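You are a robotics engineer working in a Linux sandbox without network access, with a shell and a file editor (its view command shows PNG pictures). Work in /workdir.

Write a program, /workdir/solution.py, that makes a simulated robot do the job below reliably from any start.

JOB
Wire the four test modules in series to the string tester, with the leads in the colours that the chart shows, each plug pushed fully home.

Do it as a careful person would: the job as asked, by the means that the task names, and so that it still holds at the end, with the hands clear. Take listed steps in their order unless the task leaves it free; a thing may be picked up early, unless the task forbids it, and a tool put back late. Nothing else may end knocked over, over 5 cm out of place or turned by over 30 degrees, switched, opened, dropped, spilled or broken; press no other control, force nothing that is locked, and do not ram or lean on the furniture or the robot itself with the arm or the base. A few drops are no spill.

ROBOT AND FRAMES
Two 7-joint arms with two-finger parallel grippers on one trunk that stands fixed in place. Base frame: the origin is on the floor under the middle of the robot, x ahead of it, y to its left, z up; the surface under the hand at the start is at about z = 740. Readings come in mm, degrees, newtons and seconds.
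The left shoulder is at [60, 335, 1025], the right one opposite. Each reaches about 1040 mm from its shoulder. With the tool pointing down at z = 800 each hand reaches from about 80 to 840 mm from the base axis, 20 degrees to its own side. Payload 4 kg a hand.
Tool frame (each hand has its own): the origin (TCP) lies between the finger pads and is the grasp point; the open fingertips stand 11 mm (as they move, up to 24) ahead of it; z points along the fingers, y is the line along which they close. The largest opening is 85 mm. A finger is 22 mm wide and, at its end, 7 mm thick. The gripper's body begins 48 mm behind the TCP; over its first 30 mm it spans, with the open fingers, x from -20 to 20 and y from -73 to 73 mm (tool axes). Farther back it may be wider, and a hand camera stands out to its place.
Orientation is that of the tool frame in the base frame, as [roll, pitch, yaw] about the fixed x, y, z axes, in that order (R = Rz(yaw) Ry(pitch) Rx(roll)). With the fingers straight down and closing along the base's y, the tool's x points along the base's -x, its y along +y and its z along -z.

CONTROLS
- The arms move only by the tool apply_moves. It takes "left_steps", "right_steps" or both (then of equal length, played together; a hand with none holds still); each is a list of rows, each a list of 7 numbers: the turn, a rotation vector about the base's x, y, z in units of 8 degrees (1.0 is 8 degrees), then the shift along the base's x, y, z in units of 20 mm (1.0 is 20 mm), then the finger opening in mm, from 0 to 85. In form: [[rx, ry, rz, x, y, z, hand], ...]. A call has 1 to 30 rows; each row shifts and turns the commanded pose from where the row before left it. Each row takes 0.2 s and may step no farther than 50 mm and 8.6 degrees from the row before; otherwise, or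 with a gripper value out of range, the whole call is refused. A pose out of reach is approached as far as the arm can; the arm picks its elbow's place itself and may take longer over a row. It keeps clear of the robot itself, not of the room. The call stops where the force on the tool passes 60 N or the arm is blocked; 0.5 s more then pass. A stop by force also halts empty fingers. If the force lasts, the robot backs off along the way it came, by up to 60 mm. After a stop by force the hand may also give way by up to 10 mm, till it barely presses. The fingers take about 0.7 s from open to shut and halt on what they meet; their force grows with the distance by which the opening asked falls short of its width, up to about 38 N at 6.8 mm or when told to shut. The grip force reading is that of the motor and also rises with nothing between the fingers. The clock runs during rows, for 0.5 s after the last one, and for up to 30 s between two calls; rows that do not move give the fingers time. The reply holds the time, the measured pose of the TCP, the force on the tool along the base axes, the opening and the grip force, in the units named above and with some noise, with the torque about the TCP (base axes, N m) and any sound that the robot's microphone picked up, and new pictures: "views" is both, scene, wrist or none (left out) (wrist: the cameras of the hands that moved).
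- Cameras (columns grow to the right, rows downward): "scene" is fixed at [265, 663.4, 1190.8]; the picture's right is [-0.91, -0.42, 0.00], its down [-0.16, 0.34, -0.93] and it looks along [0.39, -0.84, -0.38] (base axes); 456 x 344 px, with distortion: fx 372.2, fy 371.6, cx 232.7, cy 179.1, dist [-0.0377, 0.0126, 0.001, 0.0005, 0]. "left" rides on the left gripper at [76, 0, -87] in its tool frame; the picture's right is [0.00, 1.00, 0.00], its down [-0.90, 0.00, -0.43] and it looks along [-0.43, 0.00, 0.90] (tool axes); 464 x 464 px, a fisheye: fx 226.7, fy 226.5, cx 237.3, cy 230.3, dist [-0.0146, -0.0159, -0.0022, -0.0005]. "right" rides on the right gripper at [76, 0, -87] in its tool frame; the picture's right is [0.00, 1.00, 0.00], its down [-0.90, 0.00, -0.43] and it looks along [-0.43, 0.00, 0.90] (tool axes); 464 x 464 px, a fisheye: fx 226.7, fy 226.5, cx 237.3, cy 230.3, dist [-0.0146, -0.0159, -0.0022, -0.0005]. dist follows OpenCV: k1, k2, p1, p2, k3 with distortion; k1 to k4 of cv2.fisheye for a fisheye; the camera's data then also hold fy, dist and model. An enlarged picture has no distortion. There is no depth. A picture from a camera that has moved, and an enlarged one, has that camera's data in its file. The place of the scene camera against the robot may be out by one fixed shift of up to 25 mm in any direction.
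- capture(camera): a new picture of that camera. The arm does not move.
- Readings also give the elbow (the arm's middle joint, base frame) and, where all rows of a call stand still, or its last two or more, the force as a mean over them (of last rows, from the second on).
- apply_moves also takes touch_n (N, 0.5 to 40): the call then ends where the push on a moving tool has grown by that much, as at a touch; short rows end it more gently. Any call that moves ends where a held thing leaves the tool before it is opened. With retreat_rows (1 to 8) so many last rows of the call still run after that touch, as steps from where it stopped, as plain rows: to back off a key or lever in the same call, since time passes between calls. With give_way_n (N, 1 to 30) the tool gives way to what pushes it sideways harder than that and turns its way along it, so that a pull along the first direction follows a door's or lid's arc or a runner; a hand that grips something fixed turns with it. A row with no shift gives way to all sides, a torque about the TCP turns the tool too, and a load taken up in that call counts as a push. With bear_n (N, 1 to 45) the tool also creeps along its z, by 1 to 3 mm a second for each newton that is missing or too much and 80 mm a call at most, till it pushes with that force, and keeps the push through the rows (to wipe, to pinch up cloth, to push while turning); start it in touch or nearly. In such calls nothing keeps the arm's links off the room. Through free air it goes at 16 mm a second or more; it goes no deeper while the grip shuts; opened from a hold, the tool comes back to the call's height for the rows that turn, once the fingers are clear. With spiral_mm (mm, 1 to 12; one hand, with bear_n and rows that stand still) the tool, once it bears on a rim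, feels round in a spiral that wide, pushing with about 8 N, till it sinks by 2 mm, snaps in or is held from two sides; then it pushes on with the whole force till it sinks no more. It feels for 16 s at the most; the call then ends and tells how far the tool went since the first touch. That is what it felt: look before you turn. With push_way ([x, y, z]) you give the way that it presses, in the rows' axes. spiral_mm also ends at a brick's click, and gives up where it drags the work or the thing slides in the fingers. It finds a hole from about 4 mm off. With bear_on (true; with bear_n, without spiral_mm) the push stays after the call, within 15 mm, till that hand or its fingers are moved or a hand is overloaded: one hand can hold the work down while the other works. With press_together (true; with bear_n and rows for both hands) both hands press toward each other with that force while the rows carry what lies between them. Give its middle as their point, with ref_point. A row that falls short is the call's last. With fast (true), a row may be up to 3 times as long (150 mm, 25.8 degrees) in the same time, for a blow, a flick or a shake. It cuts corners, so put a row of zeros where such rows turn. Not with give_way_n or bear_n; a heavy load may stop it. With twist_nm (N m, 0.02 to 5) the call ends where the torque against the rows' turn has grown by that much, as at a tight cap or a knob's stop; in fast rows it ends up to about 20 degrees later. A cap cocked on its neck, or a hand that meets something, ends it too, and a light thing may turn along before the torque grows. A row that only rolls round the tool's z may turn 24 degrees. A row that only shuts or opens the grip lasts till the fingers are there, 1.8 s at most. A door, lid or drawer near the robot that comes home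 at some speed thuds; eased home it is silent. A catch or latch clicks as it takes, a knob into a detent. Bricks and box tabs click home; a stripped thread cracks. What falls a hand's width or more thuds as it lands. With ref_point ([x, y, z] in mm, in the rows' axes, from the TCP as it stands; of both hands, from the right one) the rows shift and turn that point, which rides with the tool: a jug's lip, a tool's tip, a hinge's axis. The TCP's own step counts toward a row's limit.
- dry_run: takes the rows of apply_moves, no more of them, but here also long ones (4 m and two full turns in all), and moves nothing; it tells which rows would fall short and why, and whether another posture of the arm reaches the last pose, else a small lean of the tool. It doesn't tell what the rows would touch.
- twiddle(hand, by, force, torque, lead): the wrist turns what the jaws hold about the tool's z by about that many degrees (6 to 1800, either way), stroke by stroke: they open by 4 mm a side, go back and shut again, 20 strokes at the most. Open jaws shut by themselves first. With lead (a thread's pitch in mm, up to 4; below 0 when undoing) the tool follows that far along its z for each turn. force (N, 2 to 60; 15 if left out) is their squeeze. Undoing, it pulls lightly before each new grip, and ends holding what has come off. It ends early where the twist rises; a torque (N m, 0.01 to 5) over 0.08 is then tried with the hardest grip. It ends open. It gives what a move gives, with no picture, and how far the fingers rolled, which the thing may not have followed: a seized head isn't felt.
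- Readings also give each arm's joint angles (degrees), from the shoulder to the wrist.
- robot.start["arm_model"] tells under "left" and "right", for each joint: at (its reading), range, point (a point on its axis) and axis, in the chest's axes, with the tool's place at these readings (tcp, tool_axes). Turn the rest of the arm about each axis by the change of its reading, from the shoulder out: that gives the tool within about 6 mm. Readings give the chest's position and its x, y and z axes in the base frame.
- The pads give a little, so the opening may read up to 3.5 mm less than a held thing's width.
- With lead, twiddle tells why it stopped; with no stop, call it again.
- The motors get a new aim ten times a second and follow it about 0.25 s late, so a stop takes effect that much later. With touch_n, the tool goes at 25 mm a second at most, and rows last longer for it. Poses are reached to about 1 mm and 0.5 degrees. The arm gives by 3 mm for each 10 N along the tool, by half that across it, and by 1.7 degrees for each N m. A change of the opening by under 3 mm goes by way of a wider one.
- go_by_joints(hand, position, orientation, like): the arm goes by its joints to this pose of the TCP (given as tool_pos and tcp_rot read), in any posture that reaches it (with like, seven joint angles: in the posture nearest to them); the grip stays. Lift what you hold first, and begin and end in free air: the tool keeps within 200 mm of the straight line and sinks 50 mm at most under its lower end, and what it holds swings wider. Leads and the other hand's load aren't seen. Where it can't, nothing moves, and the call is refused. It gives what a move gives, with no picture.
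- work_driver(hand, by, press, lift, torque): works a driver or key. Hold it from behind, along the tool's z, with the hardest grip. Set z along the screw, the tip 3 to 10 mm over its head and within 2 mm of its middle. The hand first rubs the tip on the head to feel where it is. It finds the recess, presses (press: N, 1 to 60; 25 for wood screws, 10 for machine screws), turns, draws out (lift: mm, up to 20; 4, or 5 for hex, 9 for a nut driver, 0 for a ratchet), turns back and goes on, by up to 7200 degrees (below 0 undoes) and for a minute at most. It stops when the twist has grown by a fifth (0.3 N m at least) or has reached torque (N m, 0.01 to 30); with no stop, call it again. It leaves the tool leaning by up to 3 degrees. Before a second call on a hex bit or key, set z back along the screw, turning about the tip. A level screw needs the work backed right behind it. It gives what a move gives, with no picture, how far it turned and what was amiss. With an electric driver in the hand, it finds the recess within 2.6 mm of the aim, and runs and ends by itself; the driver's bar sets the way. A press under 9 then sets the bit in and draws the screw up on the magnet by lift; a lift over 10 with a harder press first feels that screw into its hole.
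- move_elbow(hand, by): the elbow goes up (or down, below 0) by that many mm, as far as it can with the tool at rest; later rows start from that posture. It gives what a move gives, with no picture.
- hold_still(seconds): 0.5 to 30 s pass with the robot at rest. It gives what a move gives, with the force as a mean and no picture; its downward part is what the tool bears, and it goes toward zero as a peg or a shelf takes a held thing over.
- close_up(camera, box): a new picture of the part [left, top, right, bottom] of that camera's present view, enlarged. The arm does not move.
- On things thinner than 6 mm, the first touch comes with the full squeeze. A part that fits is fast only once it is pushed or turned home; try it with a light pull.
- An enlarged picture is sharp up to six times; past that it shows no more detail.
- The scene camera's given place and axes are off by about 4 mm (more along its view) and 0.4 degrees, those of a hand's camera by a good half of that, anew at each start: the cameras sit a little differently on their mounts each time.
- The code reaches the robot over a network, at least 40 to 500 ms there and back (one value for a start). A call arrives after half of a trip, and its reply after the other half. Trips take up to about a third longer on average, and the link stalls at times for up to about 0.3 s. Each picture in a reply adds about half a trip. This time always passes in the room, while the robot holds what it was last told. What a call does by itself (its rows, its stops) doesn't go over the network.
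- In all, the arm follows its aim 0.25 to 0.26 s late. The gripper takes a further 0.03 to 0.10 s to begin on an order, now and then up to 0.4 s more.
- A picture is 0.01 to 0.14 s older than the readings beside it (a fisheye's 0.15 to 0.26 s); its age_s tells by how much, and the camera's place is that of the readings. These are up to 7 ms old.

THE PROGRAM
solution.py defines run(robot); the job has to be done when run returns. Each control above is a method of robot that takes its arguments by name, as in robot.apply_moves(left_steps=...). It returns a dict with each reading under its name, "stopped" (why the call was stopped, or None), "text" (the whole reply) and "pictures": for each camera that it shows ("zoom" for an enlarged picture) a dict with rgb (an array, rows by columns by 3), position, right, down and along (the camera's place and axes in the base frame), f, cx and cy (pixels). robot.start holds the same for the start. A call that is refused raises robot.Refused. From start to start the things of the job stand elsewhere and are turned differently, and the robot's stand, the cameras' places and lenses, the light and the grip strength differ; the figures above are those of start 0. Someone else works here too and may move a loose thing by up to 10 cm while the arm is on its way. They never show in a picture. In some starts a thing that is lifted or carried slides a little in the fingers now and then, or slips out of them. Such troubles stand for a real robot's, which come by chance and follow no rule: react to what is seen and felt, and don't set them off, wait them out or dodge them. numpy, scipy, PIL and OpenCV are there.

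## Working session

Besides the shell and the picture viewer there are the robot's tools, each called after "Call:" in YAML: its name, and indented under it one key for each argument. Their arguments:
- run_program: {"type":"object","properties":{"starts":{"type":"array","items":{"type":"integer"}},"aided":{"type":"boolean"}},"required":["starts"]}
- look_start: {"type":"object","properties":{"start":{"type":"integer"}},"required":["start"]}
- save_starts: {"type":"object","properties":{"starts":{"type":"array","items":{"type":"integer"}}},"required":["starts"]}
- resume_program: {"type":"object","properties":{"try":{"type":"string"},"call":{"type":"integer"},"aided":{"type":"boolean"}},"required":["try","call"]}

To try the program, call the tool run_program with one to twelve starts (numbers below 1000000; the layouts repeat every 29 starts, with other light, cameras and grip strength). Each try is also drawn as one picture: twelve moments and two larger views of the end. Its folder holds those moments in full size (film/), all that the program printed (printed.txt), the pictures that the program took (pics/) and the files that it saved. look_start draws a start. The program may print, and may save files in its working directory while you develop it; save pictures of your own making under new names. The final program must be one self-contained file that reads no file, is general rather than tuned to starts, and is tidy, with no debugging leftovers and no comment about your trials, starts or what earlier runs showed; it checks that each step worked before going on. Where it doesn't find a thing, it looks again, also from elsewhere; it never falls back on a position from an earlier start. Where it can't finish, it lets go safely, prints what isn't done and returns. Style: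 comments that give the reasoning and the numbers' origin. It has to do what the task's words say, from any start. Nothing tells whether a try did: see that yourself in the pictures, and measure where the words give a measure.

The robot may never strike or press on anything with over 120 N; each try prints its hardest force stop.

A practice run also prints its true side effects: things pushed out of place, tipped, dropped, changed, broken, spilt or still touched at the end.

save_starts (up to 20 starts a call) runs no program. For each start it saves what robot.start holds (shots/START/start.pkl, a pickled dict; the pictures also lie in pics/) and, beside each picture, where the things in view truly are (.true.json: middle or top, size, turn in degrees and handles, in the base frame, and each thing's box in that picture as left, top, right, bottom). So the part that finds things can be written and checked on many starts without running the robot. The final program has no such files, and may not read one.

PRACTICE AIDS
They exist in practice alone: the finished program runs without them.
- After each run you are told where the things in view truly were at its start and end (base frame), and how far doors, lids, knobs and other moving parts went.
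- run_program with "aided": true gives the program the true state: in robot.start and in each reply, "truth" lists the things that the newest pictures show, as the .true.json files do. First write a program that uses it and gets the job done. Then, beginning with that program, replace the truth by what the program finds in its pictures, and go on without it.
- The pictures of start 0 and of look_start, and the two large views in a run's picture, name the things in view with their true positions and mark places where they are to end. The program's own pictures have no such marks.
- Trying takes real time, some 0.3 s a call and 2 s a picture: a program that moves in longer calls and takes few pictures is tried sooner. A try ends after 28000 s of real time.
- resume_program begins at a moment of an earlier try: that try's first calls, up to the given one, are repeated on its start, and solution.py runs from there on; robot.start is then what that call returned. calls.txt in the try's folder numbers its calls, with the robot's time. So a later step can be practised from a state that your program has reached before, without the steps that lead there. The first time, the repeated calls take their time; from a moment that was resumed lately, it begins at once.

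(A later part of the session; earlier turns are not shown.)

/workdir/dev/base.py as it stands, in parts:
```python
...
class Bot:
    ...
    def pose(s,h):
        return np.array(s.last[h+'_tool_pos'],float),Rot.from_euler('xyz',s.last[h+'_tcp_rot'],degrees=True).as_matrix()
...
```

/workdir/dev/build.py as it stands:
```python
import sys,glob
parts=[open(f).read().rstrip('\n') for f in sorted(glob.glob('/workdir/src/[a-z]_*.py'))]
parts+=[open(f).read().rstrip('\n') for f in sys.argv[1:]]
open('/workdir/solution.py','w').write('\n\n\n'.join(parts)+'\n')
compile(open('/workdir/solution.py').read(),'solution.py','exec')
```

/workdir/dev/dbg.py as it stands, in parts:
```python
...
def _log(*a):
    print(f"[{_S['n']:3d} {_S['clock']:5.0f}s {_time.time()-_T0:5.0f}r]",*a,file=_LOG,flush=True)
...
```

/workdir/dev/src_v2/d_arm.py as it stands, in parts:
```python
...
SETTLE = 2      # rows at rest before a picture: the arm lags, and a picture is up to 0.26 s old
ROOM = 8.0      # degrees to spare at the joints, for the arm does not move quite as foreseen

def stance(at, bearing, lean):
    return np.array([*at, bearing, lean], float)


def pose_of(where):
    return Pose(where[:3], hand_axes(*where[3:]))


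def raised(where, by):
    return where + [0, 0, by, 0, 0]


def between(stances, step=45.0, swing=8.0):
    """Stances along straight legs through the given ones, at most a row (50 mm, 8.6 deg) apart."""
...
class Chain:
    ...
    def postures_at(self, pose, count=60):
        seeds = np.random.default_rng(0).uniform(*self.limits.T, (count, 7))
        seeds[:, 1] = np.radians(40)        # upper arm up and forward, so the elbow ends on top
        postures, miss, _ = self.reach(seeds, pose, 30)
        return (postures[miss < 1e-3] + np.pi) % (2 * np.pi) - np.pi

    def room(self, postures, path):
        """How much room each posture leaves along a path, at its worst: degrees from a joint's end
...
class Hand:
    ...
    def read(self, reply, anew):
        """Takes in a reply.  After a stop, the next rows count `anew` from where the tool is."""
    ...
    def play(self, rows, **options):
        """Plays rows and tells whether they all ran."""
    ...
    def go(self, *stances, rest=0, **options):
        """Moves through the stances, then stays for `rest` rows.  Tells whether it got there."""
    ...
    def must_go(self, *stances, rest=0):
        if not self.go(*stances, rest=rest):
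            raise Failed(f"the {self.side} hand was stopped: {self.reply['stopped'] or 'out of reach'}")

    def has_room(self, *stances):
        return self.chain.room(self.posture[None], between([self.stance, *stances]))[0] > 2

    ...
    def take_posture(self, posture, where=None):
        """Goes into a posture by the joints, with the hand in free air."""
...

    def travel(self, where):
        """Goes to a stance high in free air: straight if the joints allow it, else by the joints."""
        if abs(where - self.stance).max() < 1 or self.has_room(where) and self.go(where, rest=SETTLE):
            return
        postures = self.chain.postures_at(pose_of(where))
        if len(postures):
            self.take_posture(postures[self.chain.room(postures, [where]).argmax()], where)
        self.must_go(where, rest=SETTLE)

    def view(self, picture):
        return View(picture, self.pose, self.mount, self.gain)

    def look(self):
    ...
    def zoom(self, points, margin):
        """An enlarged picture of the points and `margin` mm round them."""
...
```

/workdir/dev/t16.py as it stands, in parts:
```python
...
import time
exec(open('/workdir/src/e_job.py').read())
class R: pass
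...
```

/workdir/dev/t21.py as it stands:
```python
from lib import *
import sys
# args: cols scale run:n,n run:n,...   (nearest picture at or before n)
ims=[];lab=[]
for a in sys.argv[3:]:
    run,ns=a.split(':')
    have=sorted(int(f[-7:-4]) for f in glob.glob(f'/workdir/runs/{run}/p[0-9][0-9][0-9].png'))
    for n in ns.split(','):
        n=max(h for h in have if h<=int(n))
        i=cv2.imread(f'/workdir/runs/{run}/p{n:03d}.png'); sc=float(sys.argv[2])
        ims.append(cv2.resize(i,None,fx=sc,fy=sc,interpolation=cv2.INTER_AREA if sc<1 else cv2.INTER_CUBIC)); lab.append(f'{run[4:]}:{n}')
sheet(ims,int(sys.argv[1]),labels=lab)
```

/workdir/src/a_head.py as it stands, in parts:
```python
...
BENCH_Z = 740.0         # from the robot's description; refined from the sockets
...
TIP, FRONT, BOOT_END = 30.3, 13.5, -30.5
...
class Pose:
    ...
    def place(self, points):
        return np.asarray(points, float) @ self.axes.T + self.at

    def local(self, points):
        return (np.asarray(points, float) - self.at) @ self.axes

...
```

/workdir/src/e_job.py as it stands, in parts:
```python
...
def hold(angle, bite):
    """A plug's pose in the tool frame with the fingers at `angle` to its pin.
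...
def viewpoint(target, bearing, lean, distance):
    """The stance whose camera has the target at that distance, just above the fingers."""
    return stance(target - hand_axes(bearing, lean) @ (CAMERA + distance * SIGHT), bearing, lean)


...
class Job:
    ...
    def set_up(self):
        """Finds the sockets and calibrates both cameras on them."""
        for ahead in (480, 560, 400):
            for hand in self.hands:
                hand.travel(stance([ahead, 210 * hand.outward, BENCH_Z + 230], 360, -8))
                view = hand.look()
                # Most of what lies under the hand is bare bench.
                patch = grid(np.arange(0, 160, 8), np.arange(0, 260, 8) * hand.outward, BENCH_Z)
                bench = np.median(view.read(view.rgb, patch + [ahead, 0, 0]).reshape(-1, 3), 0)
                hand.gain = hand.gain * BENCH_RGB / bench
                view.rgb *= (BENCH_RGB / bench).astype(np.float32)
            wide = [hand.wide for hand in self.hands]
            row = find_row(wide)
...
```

```bash
cd /workdir && python3 - <<'E'
p='src/d_arm.py'; s=open(p).read()
a=s.index("    def travel(self, where):"); b=s.index("    def view(self, picture):")
s=s[:a]+'''    def travel(self, where):
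        """Goes to a stance in free air: straight if the joints allow it, else by the joints."""
        if abs(where - self.stance).max() < 1 or self.has_room(where) and self.go(where, rest=SETTLE):
            return
        self.go(raised(self.stance, max(0, HIGH - self.stance[2])))
        high = raised(where, max(0, HIGH - where[2]))
        postures = self.chain.postures_at(pose_of(high))
        if len(postures):
            self.take_posture(postures[self.chain.room(postures, between([high, where])).argmax()], high)
        self.must_go(where, rest=SETTLE)

'''+s[b:]
s=s.replace('''ROOM = 8.0 ''','''HIGH = BENCH_Z + 230    # by its joints the arm may dip 50 mm; from here that clears every cable
ROOM = 8.0 ''')
open(p,'w').write(s)
p='src/e_job.py'; s=open(p).read()
s=s.replace("BENCH_Z + 230], 360, -8","HIGH], 360, -8")
open(p,'w').write(s)
E
sed -n 179,184p runs/012_start6/calls.txt; python3 dev/res.py 012_start6 181; cd dev; python3 t21.py 4 0.85 013_start3:11,23,42,60,69,71,74,76
```

```text
179 345.4 s apply_moves
180 345.7 s close_up
181 349.2 s apply_moves
182 349.4 s capture
183 349.7 s capture
184 350.2 s close_up
['module 3 -', 'module 2 +', 'module 3 +', 'module 4 -', 'module 2 -', 'module 1 +', 'tester -', 'module 1 -']
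```

View /workdir/view/a.png

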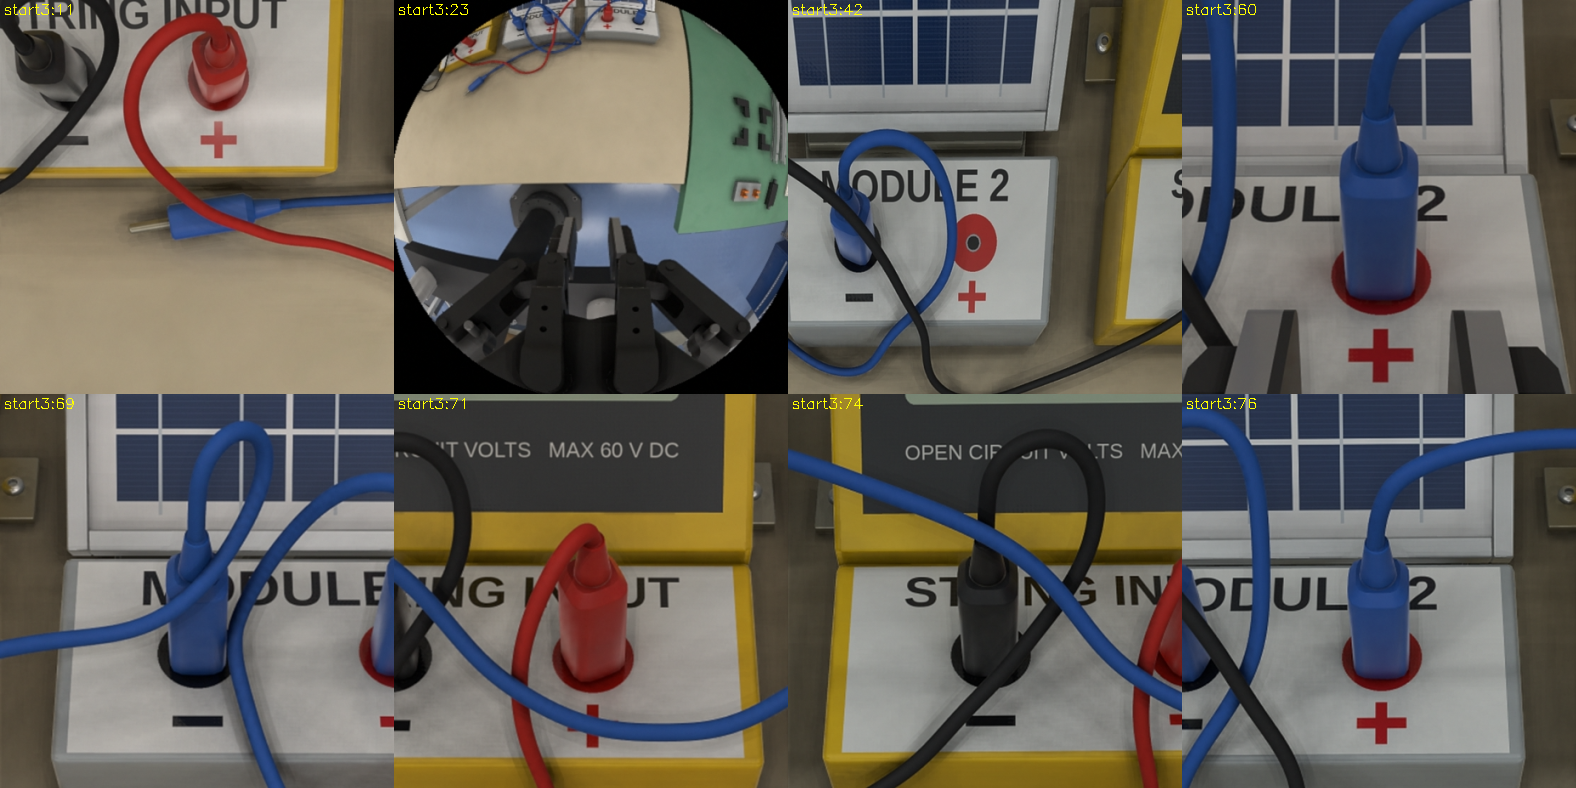

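Call:
resume_program:
  try: "012_start6"
  call: 181
  aided: true

```text
start 6: the program ran to its end; ended at 724 s after 188 calls; force stops 0; side effects: none; picture: runs/014_start6/film.png
truly, at the start (base frame, mm): black tester lead middle [545.0, -5.0, 743.0]; black banana plug middle [543.0, 139.0, 747.0], turned 32.0 degrees; black banana plug middle [585.0, 133.0, 747.0], turned 130.0 degrees; red tester lead middle [552.0, -314.0, 743.0]; red banana plug middle [513.0, -448.0, 747.0], turned 113.0 degrees; red banana plug middle [554.0, -461.0, 747.0], turned 111.0 degrees; blue link lead middle [678.0, 81.0, 743.0]; blue banana plug middle [635.0, 194.0, 747.0], turned 162.0 degrees; blue banana plug middle [676.0, 204.0, 747.0], turned 60.0 degrees; blue link lead middle [670.0, -177.0, 765.0]; blue banana plug middle [641.0, -89.0, 747.0], turned -164.0 degrees; blue banana plug middle [679.0, -72.0, 747.0], turned -170.0 degrees; blue link lead middle [619.0, -216.0, 744.0]; blue banana plug middle [590.0, -334.0, 747.0], turned 155.0 degrees; blue banana plug middle [632.0, -338.0, 747.0], turned 146.0 degrees
truly, at the end (base frame, mm): black tester lead middle [719.0, 16.0, 800.0]; black banana plug middle [748.0, 165.0, 790.0], turned 1.0 degrees; black banana plug middle [748.0, -80.0, 790.0], turned -2.0 degrees; red tester lead middle [731.0, -229.0, 806.0]; red banana plug middle [748.0, -130.0, 790.0], turned 179.0 degrees; red banana plug middle [748.0, -375.0, 790.0], turned -167.0 degrees; blue link lead middle [737.0, 111.0, 800.0]; blue banana plug middle [748.0, 215.0, 790.0], turned 91.0 degrees; blue banana plug middle [748.0, 75.0, 790.0], turned 1.0 degrees; blue link lead middle [724.0, -119.0, 810.0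]; blue banana plug middle [748.0, 25.0, 790.0], turned 28.0 degrees; blue banana plug middle [748.0, -235.0, 790.0], turned -1.0 degrees; blue link lead middle [750.0, -309.0, 822.0]; blue banana plug middle [748.0, -425.0, 789.0], turned 91.0 degrees; blue banana plug middle [748.0, -285.0, 790.0], turned 155.0 degrees; corner cap middle [567.0, -650.0, 747.0], turned 4.0 degrees
trying again: the plug does not go home
trying again: the plug does not go home
real 1205 cpu 6
```

```bash
cd /workdir && grep -vE "mv [0-9]|bear from|survey|measure" runs/014_start6/dbg.txt | cut -c1-200 | sed 's/stopped in row.*//' | head -70
```

```text
[  7   354s   452r] NEXT red[ 554.4 -462.1  747. ] b-107 p0 s0.99 err[ 0.4 -1.1 -0. ] tester + clutter 0.05
[  8   354s   454r]   plan tester + right 66 0 [ 557. -451.  768.  433.   24.] 
[  9   354s   455r]   CABLE tester + [-0.92  0.39]
[ 15   366s   466r]   picked w 14.3 err [-0.08  0.74 -0.27] (66, 4.5)
[ 17   369s   474r]   held [ 0.32 -0.02  0.06] [-0.   -0.93  0.01] red[ 641.7 -128.9  834. ] b180 p-54 s1.00 err[-0.3  0.1 -0. ]
[ 25   392s   526r]   push False sweep [-0.9  0.4] off [ 0.05 -0.25  2.33] tilt [0.76 0.11] F [-0.3, -1.4, 1.9] w 14.3 
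[ 27   394s   533r]   held [ 0.01 -0.02  0.  ] [-0.    0.08 -0.36] red[ 643.  -128.8  833.5] b179 p-54 s1.00 err[-0.   0.2 -0.5]
[ 35   424s   598r]    >> apply_moves the right tool went since the first touch: [-0.5, -0.3, -3.7]
[ 35   424s   598r]   push False sweep [-1  0] off [ 0.13 -0.61  1.98] tilt [0.75 0.8 ] F [1.7, 1.4, 7.6] w 14.3 
[ 37   426s   606r]   held [-0.36 -0.03 -0.09] [-0.    1.64 -0.37] red[ 639.2 -131.8  826.9] b179 p-55 s1.00 err[-0.8  0.2 -0.1]
[ 43   446s   648r]   push False sweep [0 1] off [-0.    0.02  1.9 ] tilt [0.09 0.84] F [0.8, -0.5, 0.8] w 14.3 
[ 45   449s   654r]   held [-0.09  0.02 -0.12] [0.   0.66 0.24] red[ 643.9 -130.4  834.1] b179 p-57 s1.00 err[-0.1 -0.4  0.1]
[ 53   470s   695r]   push False sweep [ 0 -1] off [-0.1  -0.14  2.25] tilt [0.64 0.4 ] F [0.5, -0.8, 1.5] w 14.3 
[ 58   483s   712r] PRINT trying again: the plug does not go home
[ 62   486s   717r] NEXT red[ 556.9 -450.   747. ] b-150 p0 s1.04 err[ 0.9  0.  -1. ] module 4 + clutter 0.00
[ 63   486s   717r]   plan module 4 + right 66 0 [ 565. -446.  768.  390.   24.] 
[ 69   495s   724r]   picked w 15.1 err [-0.03 -1.36 -0.19] (66, 4.5)
[ 71   498s   730r]   held [ 0.88 -0.19 -2.79] [-0.   -2.41 -0.61] red[ 645.3 -373.4  833.5] b179 p-53 s1.00 err[0.3 0.6 0.5]
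[ 75   507s   745r]   push True  off [ 0.42 -0.65  0.  ] tilt [ 2.21 -0.03] F [0.5, -0.9, 1.3] w 14.6 SNAP
[ 78   509s   748r]   proud module 4 + 0.0935222776441833 [[748.0, -375.0, 790.0]]
[ 82   515s   754r] NEXT red[ 502.3 -402.2  747. ] b-155 p0 s0.96 err[ 1.3  0.8 -0. ] tester + clutter 0.00
[ 83   515s   755r]   plan tester + right 66 20 [ 511. -399.  768.  384.   24.] 
[ 84   515s   757r]   CABLE tester + [-0.95  0.32]
[ 90   525s   765r]   picked w 14.1 err [-0.62 -0.29 -0.02] (66, 4.5)
[ 92   528s   772r]   held [ 0.22  0.07 -0.17] [ 0.   -0.95  0.8 ] red[ 644.  -128.7  836.2] b-159 p-54 s1.00 err[-0.   0.3 -0.8]
[100   558s   858r]    >> apply_moves the right tool went since the first touch: [-0.6, -0.7, -4.0]
[100   558s   858r]   push False sweep [-0.9  0.3] off [-1.11 -0.53  2.26] tilt [ 0.94 -0.64] F [10.8, -0.2, 5.6] w 14.1 
[102   560s   869r]   held [ 0.61  0.08 -5.  ] [-0.   11.93 -0.03] red[ 639.  -128.5  824.3] b-159 p-65 s0.88 err[-0.   0.5  0.3]
[110   589s   944r]    >> apply_moves the right tool went since the first touch: [-2.9, -4.6, -4.4]
[110   589s   944r]   push False sweep [-1  0] off [-1.25 -3.19 12.01] tilt [-0.1  -0.79] F [3.1, -3.3, 8.0] w 14.1 
[112   591s   953r]   held [-1.74 -0.15  5.14] [  0.06 -26.45  -0.66] red[ 638.  -127.3  825. ] b-160 p-38 s0.95 err[ 0.  -0.3  1. ]
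[115   597s   966r]    >> apply_moves 
[118   605s   993r]   push False sweep [0 1] off [-0.46  0.01  3.1 ] tilt [2.28 0.59] F [0.3, -0.3, 1.4] w 14.1 
[120   608s  1003r]   held [ 0.66 -0.04 -0.91] [-0.   -2.45 -0.03] red[ 644.  -129.5  835. ] b-160 p-37 s1.00 err[-0.   0.5 -1. ]
[128   630s  1063r]   push False sweep [ 0 -1] off [0.07 0.2  2.57] tilt [ 0.69 -0.11] F [1.4, -0.2, 1.9] w 14.1 
[131   639s  1082r]    >> apply_moves 
[133   642s  1087r] PRINT trying again: the plug does not go home
[137   646s  1093r] NEXT red[ 504.5 -401.5  747. ] b-150 p0 s1.02 err[-0.5 -0.5 -3. ] tester + clutter 0.00
[138   646s  1094r]   plan tester + right 66 0 [ 513. -397.  768.  390.   24.] repose
[139   646s  1095r]   CABLE tester + [-0.91  0.42]
[141   652s  1098r]    joints right [  5.  17.  12. 101.  -5.  57.   8.] -> [  5.  17.  11. 101.  -4.  58.   8.]
[146   659s  1106r]   picked w 13.9 err [-1.28  0.46 -1.18] (66, 4.5)
[148   662s  1114r]   held [ 0.8  -0.04 -0.46] [ 0.   -2.44  0.31] red[ 643.5 -128.7  836.6] b-179 p-53 s1.00 err[ 0.5 -0.7 -0.4]
[156   677s  1152r]   push True sweep [-0.9  0.4] off [-0.03  0.03 -0.26] tilt [ 1.54 -0.17] F [0.0, 0.6, 1.8] w 13.9 SNAP
[159   679s  1157r]   proud tester + -0.31430552861399974 [[748.0, -130.0, 790.0]]
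[162   686s  1164r]   proud module 4 - -0.15794602074663544 [[748.0, -425.0, 789.0]]
[164   688s  1167r]   proud module 4 + 0.28083685893329857 [[748.0, -375.0, 790.0]]
[166   690s  1170r]   proud module 3 + 0.8264787357662726 [[748.0, -285.0, 790.0]]
[168   692s  1172r]   proud module 3 - 0.5669062361322403 [[748.0, -235.0, 790.0]]
[170   695s  1175r]   proud tester + 0.798702748902997 [[748.0, -130.0, 790.0]]
[173   708s  1185r]    joints left [ 23.  52. -56.  86. -82. -73.  73.] -> [ 24.  50. -53.  87. -83. -71.  73.]
[175   709s  1188r]   proud tester - -0.7964192822489622 [[748.0, -80.0, 790.0]]
[177   711s  1191r]   proud module 2 + -0.1788503364311964 [[748.0, 25.0, 790.0]]
[179   713s  1193r]   proud module 2 - -0.26250065728834215 [[748.0, 75.0, 790.0]]
[181   715s  1196r]   proud module 1 - 0.5749201970411377 [[748.0, 165.0, 790.0]]
[183   717s  1198r]   proud module 1 + -0.2729691451634153 [[748.0, 215.0, 790.0]]
[185   723s  1202r] INSPECT True
[188   723s  1205r] END [['bla', [748.0, 165.0, 790.0], [748.0, -80.0, 790.0]], ['red', [748.0, -130.0, 790.0], [748.0, -375.0, 790.0]], ['blu', [748.0, 215.0, 790.0], [748.0, 75.0, 790.0]], ['blu', [
```

```bash
cd /workdir && sed -n 1,60p runs/014_start6/dbg.txt | grep "mv " | cut -c1-120 | tail -32
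```

```text
[ 16   369s   472r]      mv 14 [630.9, -128.9, 854.7] F [-0.7, -0.3, 0.5] w 14.3
[ 18   372s   478r]      mv 7 [737.7, -135.0, 822.1] F [-0.2, 0.3, -0.8] w 14.3
[ 19   373s   480r]      mv 2 [739.4, -134.8, 817.9] F [0.5, 0.4, 0.5] w 14.3
[ 20   374s   484r]      mv 2 [726.8, -130.5, 817.8] F [-0.3, -0.1, -0.8] w 14.3
[ 21   377s   490r]      mv 2 [687.1, -111.3, 818.4] F [0.2, 0.2, -0.3] w 14.3
[ 22   378s   492r]      mv 2 [725.8, -132.1, 822.2] F [0.8, -0.1, -1.0] w 14.3
[ 23   380s   495r]      mv 2 [727.2, -128.0, 820.0] F [-0.1, 0.0, 0.1] w 14.3
[ 24   381s   497r]      mv 2 [727.5, -129.6, 819.1] F [-0.7, 0.0, -0.4] w 14.3
[ 25   392s   526r]      mv 3 [727.1, -130.1, 802.1] F [-0.3, -1.4, 1.9] w 14.3
[ 26   394s   532r]      mv 7 [632.4, -128.8, 854.3] F [-0.2, 0.3, 0.2] w 14.3
[ 28   397s   539r]      mv 7 [740.4, -129.4, 821.9] F [0.2, -0.5, -0.5] w 14.3
[ 29   398s   542r]      mv 2 [741.2, -130.0, 817.7] F [-0.3, -0.7, -0.3] w 14.3
[ 30   400s   545r]      mv 2 [727.4, -129.3, 817.7] F [0.6, -0.3, -0.1] w 14.3
[ 31   402s   553r]      mv 3 [682.8, -132.4, 818.7] F [1.4, -0.7, -0.5] w 14.3
[ 32   404s   557r]      mv 2 [728.0, -128.2, 822.1] F [0.5, -0.3, 0.8] w 14.3
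[ 33   405s   559r]      mv 2 [726.3, -129.9, 819.5] F [0.0, 0.4, 0.3] w 14.3
[ 34   406s   560r]      mv 2 [727.4, -130.3, 820.0] F [-0.6, -0.7, -0.4] w 14.3
[ 35   424s   598r]      mv 3 [727.2, -130.3, 801.8] F [1.7, 1.4, 7.6] w 14.3
[ 36   426s   604r]      mv 7 [628.5, -131.8, 847.6] F [0.2, 0.9, 0.6] w 14.3
[ 38   429s   611r]      mv 7 [724.7, -146.1, 816.9] F [1.2, -0.5, 2.3] w 14.3
[ 39   430s   613r]      mv 2 [726.9, -143.7, 816.9] F [-1.3, -0.6, 1.5] w 14.3
[ 40   432s   617r]      mv 2 [728.4, -129.4, 819.8] F [-0.1, 0.0, -0.8] w 14.3
[ 41   433s   622r]      mv 2 [728.5, -110.1, 818.7] F [0.9, -1.0, 1.8] w 14.3
[ 42   434s   626r]      mv 2 [728.2, -129.7, 821.7] F [0.2, 0.6, 0.2] w 14.3
[ 43   446s   648r]      mv 3 [727.4, -129.7, 802.2] F [0.8, -0.5, 0.8] w 14.3
[ 44   449s   652r]      mv 7 [632.8, -130.6, 854.6] F [0.2, -0.1, 0.6] w 14.3
[ 46   451s   659r]      mv 7 [729.2, -117.2, 822.1] F [0.2, -0.1, -0.7] w 14.3
[ 47   452s   661r]      mv 2 [727.7, -117.1, 820.2] F [0.4, -1.0, 1.9] w 14.3
[ 48   454s   665r]      mv 2 [726.8, -129.6, 817.8] F [0.3, 0.6, 0.7] w 14.3
[ 49   456s   670r]      mv 2 [726.6, -150.3, 817.1] F [-0.3, 0.1, -0.7] w 14.3
[ 50   457s   672r]      mv 2 [727.7, -130.7, 822.3] F [-0.6, 0.2, -0.1] w 14.3
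[ 51   458s   673r]      mv 2 [727.6, -131.1, 821.3] F [-1.0, 0.0, -0.5] w 14.3
```

```bash
cd /workdir/dev; python3 t21.py 4 0.85 014_start6:9,84,139,159; ls ../runs/014_start6/film | head -20; sed -n 196,208p ../runs/014_start6/calls.txt
```

```text
00_0s.png
01_28s.png
02_52s.png
03_96s.png
04_126s.png
05_171s.png
06_215s.png
07_274s.png
08_344s.png
09_500s.png
10_620s.png
11_724s.png
196 365.7 s apply_moves
197 369.4 s apply_moves
198 369.7 s close_up
199 371.9 s apply_moves
200 373.1 s apply_moves
201 374.5 s apply_moves
202 377.2 s apply_moves
203 378.4 s apply_moves
204 379.5 s apply_moves
205 380.6 s apply_moves
206 392.2 s apply_moves
207 394.5 s apply_moves
208 394.7 s close_up
```

View /workdir/view/a.png

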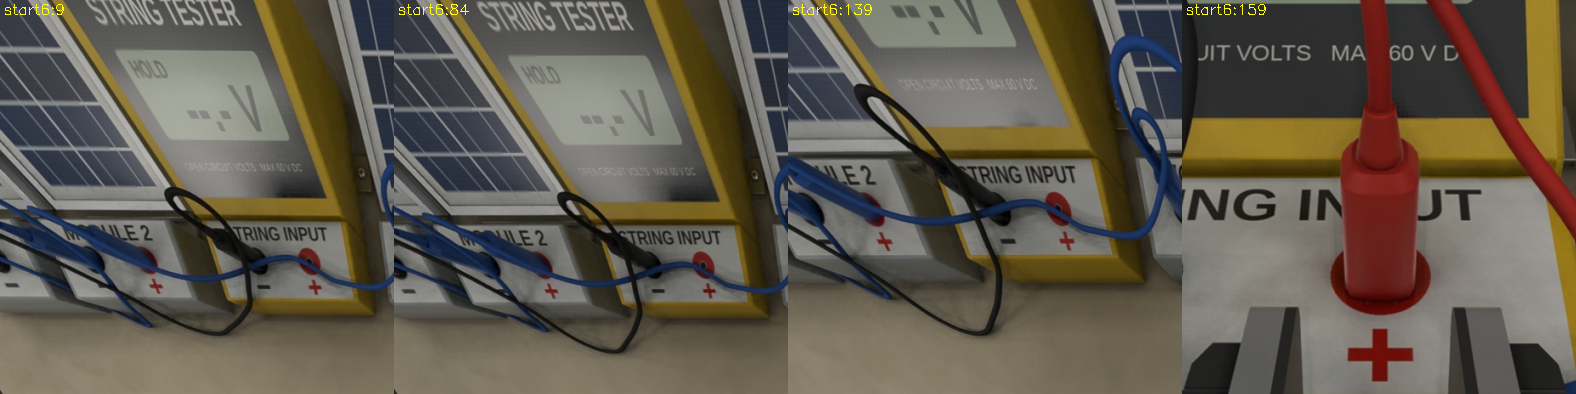

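```bash
cd /workdir && cp runs/012_start6/cal.pkl runs/014_start6/ && cat > /tmp/x1.py <<'E'
def _work(j):
    L,R=j.hands; hole=j.rig.sockets['tester +']; R.opening=0
    tip=R.pose.local(hole+[11.0,-5.0,5.3])
    tip=hold(66,4.5).place([TIP,0,0])+[0,0,0]
    _log('tip',R.pose.place(tip)-hole)
    L.travel(viewpoint(hole,300,-35,330))
    def shot(): L.zoom(hole+[-10,0,0],70); _log('shot',R.pose.place(tip)-hole)
    def mv(to,**k): R.go(R.stance+[*(hole+to-R.pose.place(tip)),0,0],rest=2,**k); shot()
    shot()
    for to in ([14,-5,1.2],[0,0,1.2],[-15,6,1.2],[-30,12,1.2],[-42,17,1.2]): mv(np.array(to),touch_n=6)
    mv(np.array([-20,8,5.])); mv(np.array([0,0,5.]))
Job.work=_work
E
python3 dev/res.py 012_start6 181 /tmp/x1.py
```

```text
['module 3 -', 'module 2 +', 'module 3 +', 'module 4 -', 'module 2 -', 'module 1 +', 'tester -', 'module 1 -']
```

Call:
resume_program:
  try: "014_start6"
  call: 199
  aided: true

```text
start 6: the program ran to its end; ended at 392 s after 22 calls; force stops 0; side effects: red lead b is still touched; picture: runs/015_start6/film.png
truly, at the start (base frame, mm): black tester lead middle [545.0, -5.0, 743.0]; black banana plug middle [543.0, 139.0, 747.0], turned 32.0 degrees; black banana plug middle [585.0, 133.0, 747.0], turned 130.0 degrees; red tester lead middle [552.0, -314.0, 743.0]; red banana plug middle [513.0, -448.0, 747.0], turned 113.0 degrees; red banana plug middle [554.0, -461.0, 747.0], turned 111.0 degrees; blue link lead middle [678.0, 81.0, 743.0]; blue banana plug middle [635.0, 194.0, 747.0], turned 162.0 degrees; blue banana plug middle [676.0, 204.0, 747.0], turned 60.0 degrees; blue link lead middle [670.0, -177.0, 765.0]; blue banana plug middle [641.0, -89.0, 747.0], turned -164.0 degrees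; blue banana plug middle [679.0, -72.0, 747.0], turned -170.0 degrees; blue link lead middle [619.0, -216.0, 744.0]; blue banana plug middle [590.0, -334.0, 747.0], turned 155.0 degrees; blue banana plug middle [632.0, -338.0, 747.0], turned 146.0 degrees
truly, at the end (base frame, mm): black tester lead middle [724.0, 12.0, 800.0]; black banana plug middle [748.0, 165.0, 790.0], turned 1.0 degrees; black banana plug middle [748.0, -80.0, 790.0], turned -1.0 degrees; red tester lead middle [668.0, -138.0, 777.0]; red banana plug middle [573.0, -319.0, 747.0], turned 135.0 degrees; red banana plug middle [746.0, -130.0, 812.0], turned -178.0 degrees; blue link lead middle [737.0, 111.0, 800.0]; blue banana plug middle [748.0, 215.0, 790.0], turned 91.0 degrees; blue banana plug middle [748.0, 75.0, 790.0], turned 1.0 degrees; blue link lead middle [723.0, -118.0, 809.0]; blue banana plug middle [748.0, 25.0, 790.0], turned 27.0 degrees; blue banana plug middle [748.0, -235.0, 790.0], turned 0.0 degrees; blue link lead middle [750.0, -309.0, 821.0]; blue banana plug middle [748.0, -425.0, 789.0], turned 91.0 degrees; blue banana plug middle [748.0, -285.0, 790.0], turned 155.0 degrees
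real 75 cpu 1
```

```bash
cd /workdir/dev; grep -E "shot|tip" ../runs/015_start6/dbg.txt; python3 t21.py 4 0.85 015_start6:5,7,9,11,13,15,17,19
```

```text
[  3   373s    32r] tip [11.57 -5.06  6.17]
[  5   377s    38r] shot [11.57 -5.06  6.17]
[  7   378s    42r] shot [14.27 -5.66  1.97]
[  9   381s    47r] shot [0.3  0.58 0.44]
[ 11   383s    53r] shot [-15.43   5.44   1.77]
[ 13   385s    60r] shot [-30.    13.44   1.34]
[ 15   387s    64r] shot [-41.73  17.04   1.37]
[ 17   388s    67r] shot [-19.23   7.48   3.87]
[ 19   390s    71r] shot [-0.7  -0.22  5.64]
```

View /workdir/view/a.png

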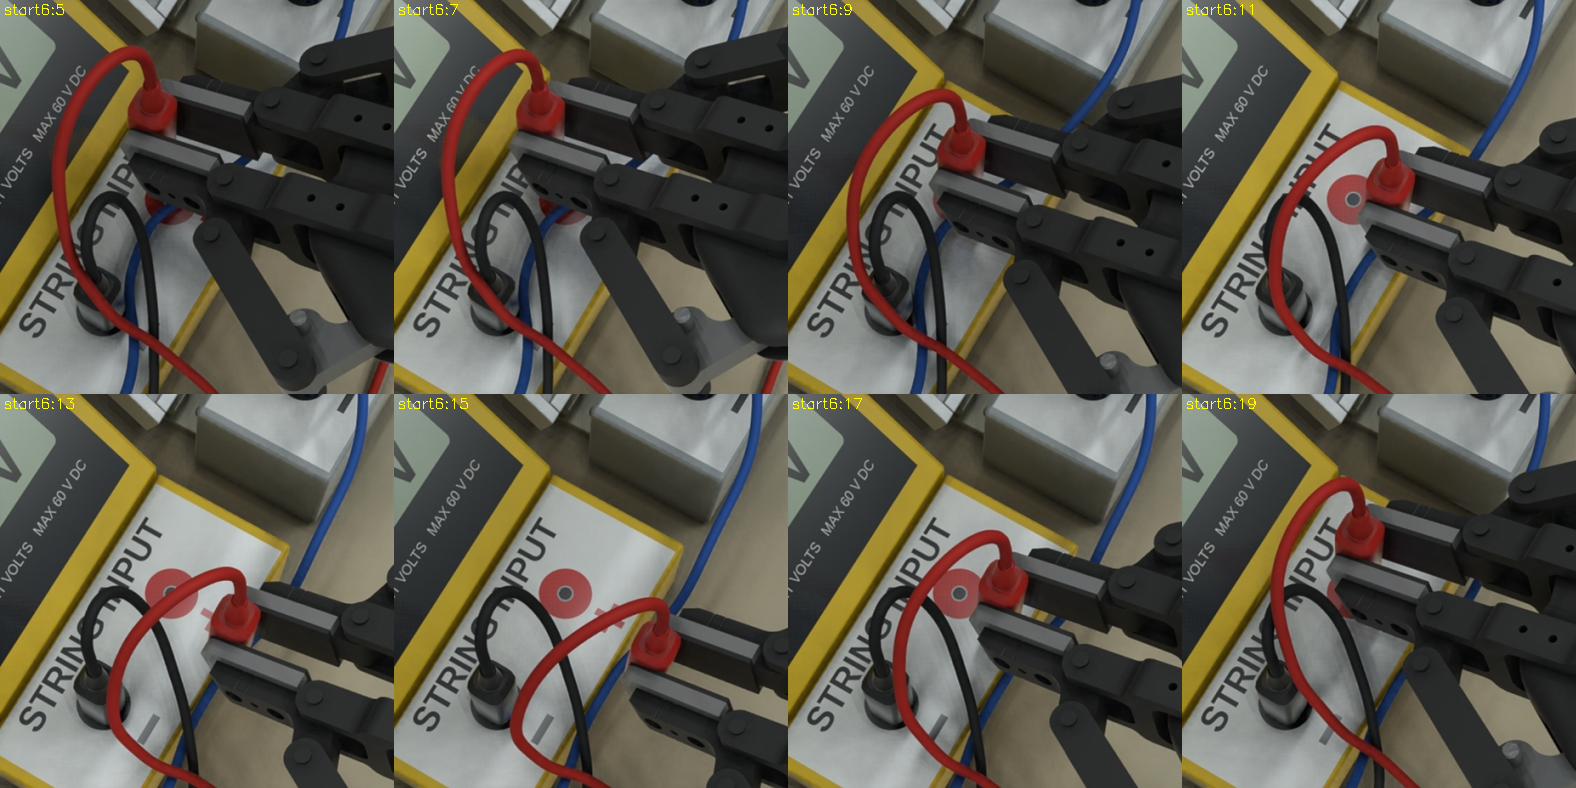

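```bash
cd /workdir && grep "mv " runs/015_start6/dbg.txt | cut -c1-100; cat > /tmp/x1.py <<'E'
def _work(j):
    L,R=j.hands; hole=j.rig.sockets['tester +']; R.opening=0
    L.travel(viewpoint(hole,300,-35,330))
    def shot(): L.zoom(hole+[-10,0,0],70); _log('shot',R.pose.at)
    def mv(to,**k): R.go(R.stance+[*(to-R.pose.at),0,0],rest=1,**k); shot()
    for to in ([739.4,-134.8,817.9],[726.8,-130.5,817.8],[687.1,-111.3,818.2]): mv(np.array(to),touch_n=6)
    mv(np.array([726,-131,822.])); mv(np.array([727.3,-129,820.]))
    R.robot.hold_still(seconds=3); shot()
    R.play([[0] * 7] * 3, bear_n=20, spiral_mm=4, push_way=[0, 0, -1]); shot()
    R.go(raised(R.stance,55)+[-50,0,0,0,0],rest=1); shot()
Job.work=_work
E
python3 dev/res.py 012_start6 181 /tmp/x1.py
```

```text
[  4   377s    37r]      mv 11 [681.8, -13.4, 965.5] F [0.0, 0.2, 0.2] w 22.0
[  6   378s    40r]      mv 3 [740.6, -135.5, 817.8] F [0.4, 0.6, 0.1] w 14.0
[  8   381s    45r]      mv 3 [726.7, -129.2, 816.3] F [0.9, -0.1, -0.1] w 14.0
[ 10   383s    52r]      mv 3 [710.9, -124.4, 817.6] F [0.3, 0.0, -0.5] w 14.0
[ 12   385s    58r]      mv 3 [696.4, -116.4, 817.2] F [-0.5, -0.1, -0.4] w 14.0
[ 14   387s    62r]      mv 3 [684.6, -112.8, 817.2] F [-0.2, -0.4, 0.2] w 14.0
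[ 16   388s    66r]      mv 3 [707.1, -122.3, 819.7] F [-0.4, 0.6, 0.5] w 14.0
[ 18   390s    70r]      mv 3 [725.7, -130.0, 821.5] F [0.5, -0.5, 0.2] w 14.0
['module 3 -', 'module 2 +', 'module 3 +', 'module 4 -', 'module 2 -', 'module 1 +', 'tester -', 'module 1 -']
```

Call:
resume_program:
  try: "014_start6"
  call: 199

```text
start 6: the program ran to its end; ended at 397 s after 23 calls; force stops 0; side effects: none; picture: runs/016_start6/film.png
truly, at the start (base frame, mm): black tester lead middle [545.0, -5.0, 743.0]; black banana plug middle [543.0, 139.0, 747.0], turned 32.0 degrees; black banana plug middle [585.0, 133.0, 747.0], turned 130.0 degrees; red tester lead middle [552.0, -314.0, 743.0]; red banana plug middle [513.0, -448.0, 747.0], turned 113.0 degrees; red banana plug middle [554.0, -461.0, 747.0], turned 111.0 degrees; blue link lead middle [678.0, 81.0, 743.0]; blue banana plug middle [635.0, 194.0, 747.0], turned 162.0 degrees; blue banana plug middle [676.0, 204.0, 747.0], turned 60.0 degrees; blue link lead middle [670.0, -177.0, 765.0]; blue banana plug middle [641.0, -89.0, 747.0], turned -164.0 degrees; blue banana plug middle [679.0, -72.0, 747.0], turned -170.0 degrees; blue link lead middle [619.0, -216.0, 744.0]; blue banana plug middle [590.0, -334.0, 747.0], turned 155.0 degrees; blue banana plug middle [632.0, -338.0, 747.0], turned 146.0 degrees
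truly, at the end (base frame, mm): black tester lead middle [729.0, 17.0, 802.0]; black banana plug middle [748.0, 165.0, 790.0], turned 1.0 degrees; black banana plug middle [748.0, -80.0, 790.0], turned -1.0 degrees; red tester lead middle [677.0, -134.0, 768.0]; red banana plug middle [575.0, -316.0, 747.0], turned 144.0 degrees; red banana plug middle [768.0, -152.0, 787.0], turned -65.0 degrees; blue link lead middle [737.0, 111.0, 800.0]; blue banana plug middle [748.0, 215.0, 790.0], turned 91.0 degrees; blue banana plug middle [748.0, 75.0, 790.0], turned 1.0 degrees; blue link lead middle [735.0, -120.0, 808.0]; blue banana plug middle [748.0, 25.0, 790.0], turned 27.0 degrees; blue banana plug middle [748.0, -235.0, 790.0], turned 0.0 degrees; blue link lead middle [750.0, -309.0, 822.0]; blue banana plug middle [748.0, -425.0, 789.0], turned 91.0 degrees; blue banana plug middle [748.0, -285.0, 790.0], turned 155.0 degrees
real 79 cpu 1
```

```bash
cd /workdir/dev; grep -E "mv |>>" ../runs/016_start6/dbg.txt | cut -c1-220; python3 t21.py 4 0.85 016_start6:6,8,10,12,14,16,18,20
```

```text
[  4   377s    17r]      mv 11 [681.7, -12.7, 965.3] F [-0.3, 0.2, 0.1] w 22.0
[  5   378s    20r]      mv 2 [740.0, -135.6, 817.7] F [-0.4, 1.3, -0.5] w 14.0
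[  7   380s    27r]      mv 2 [727.1, -129.1, 818.0] F [-0.1, 0.2, 0.0] w 14.0
[  9   383s    37r]      mv 2 [686.2, -113.3, 819.0] F [0.1, -1.0, -0.3] w 14.0
[ 11   384s    42r]      mv 2 [725.7, -128.9, 822.2] F [-0.6, 0.1, -0.1] w 14.0
[ 13   386s    47r]      mv 2 [727.8, -129.1, 819.8] F [0.1, 0.3, -0.6] w 14.0
[ 17   394s    67r]    >> apply_moves the right tool went since the first touch: [-1.2, -0.3, -13.0] | stopped in row 3 (right hand): it sank and bears again, or is held from two sides; the commanded pose is now the meas
[ 17   394s    67r]      mv 3 [726.7, -129.6, 801.7] F [1.5, 0.8, 0.7] w 14.0
[ 19   396s    74r]    >> apply_moves stopped in row 3 (right hand): the held thing left the tool; the commanded pose is now the measured one
[ 19   396s    74r]      mv 3 [679.2, -129.6, 854.4] F [0.6, 0.6, 0.3] w 0.0
```

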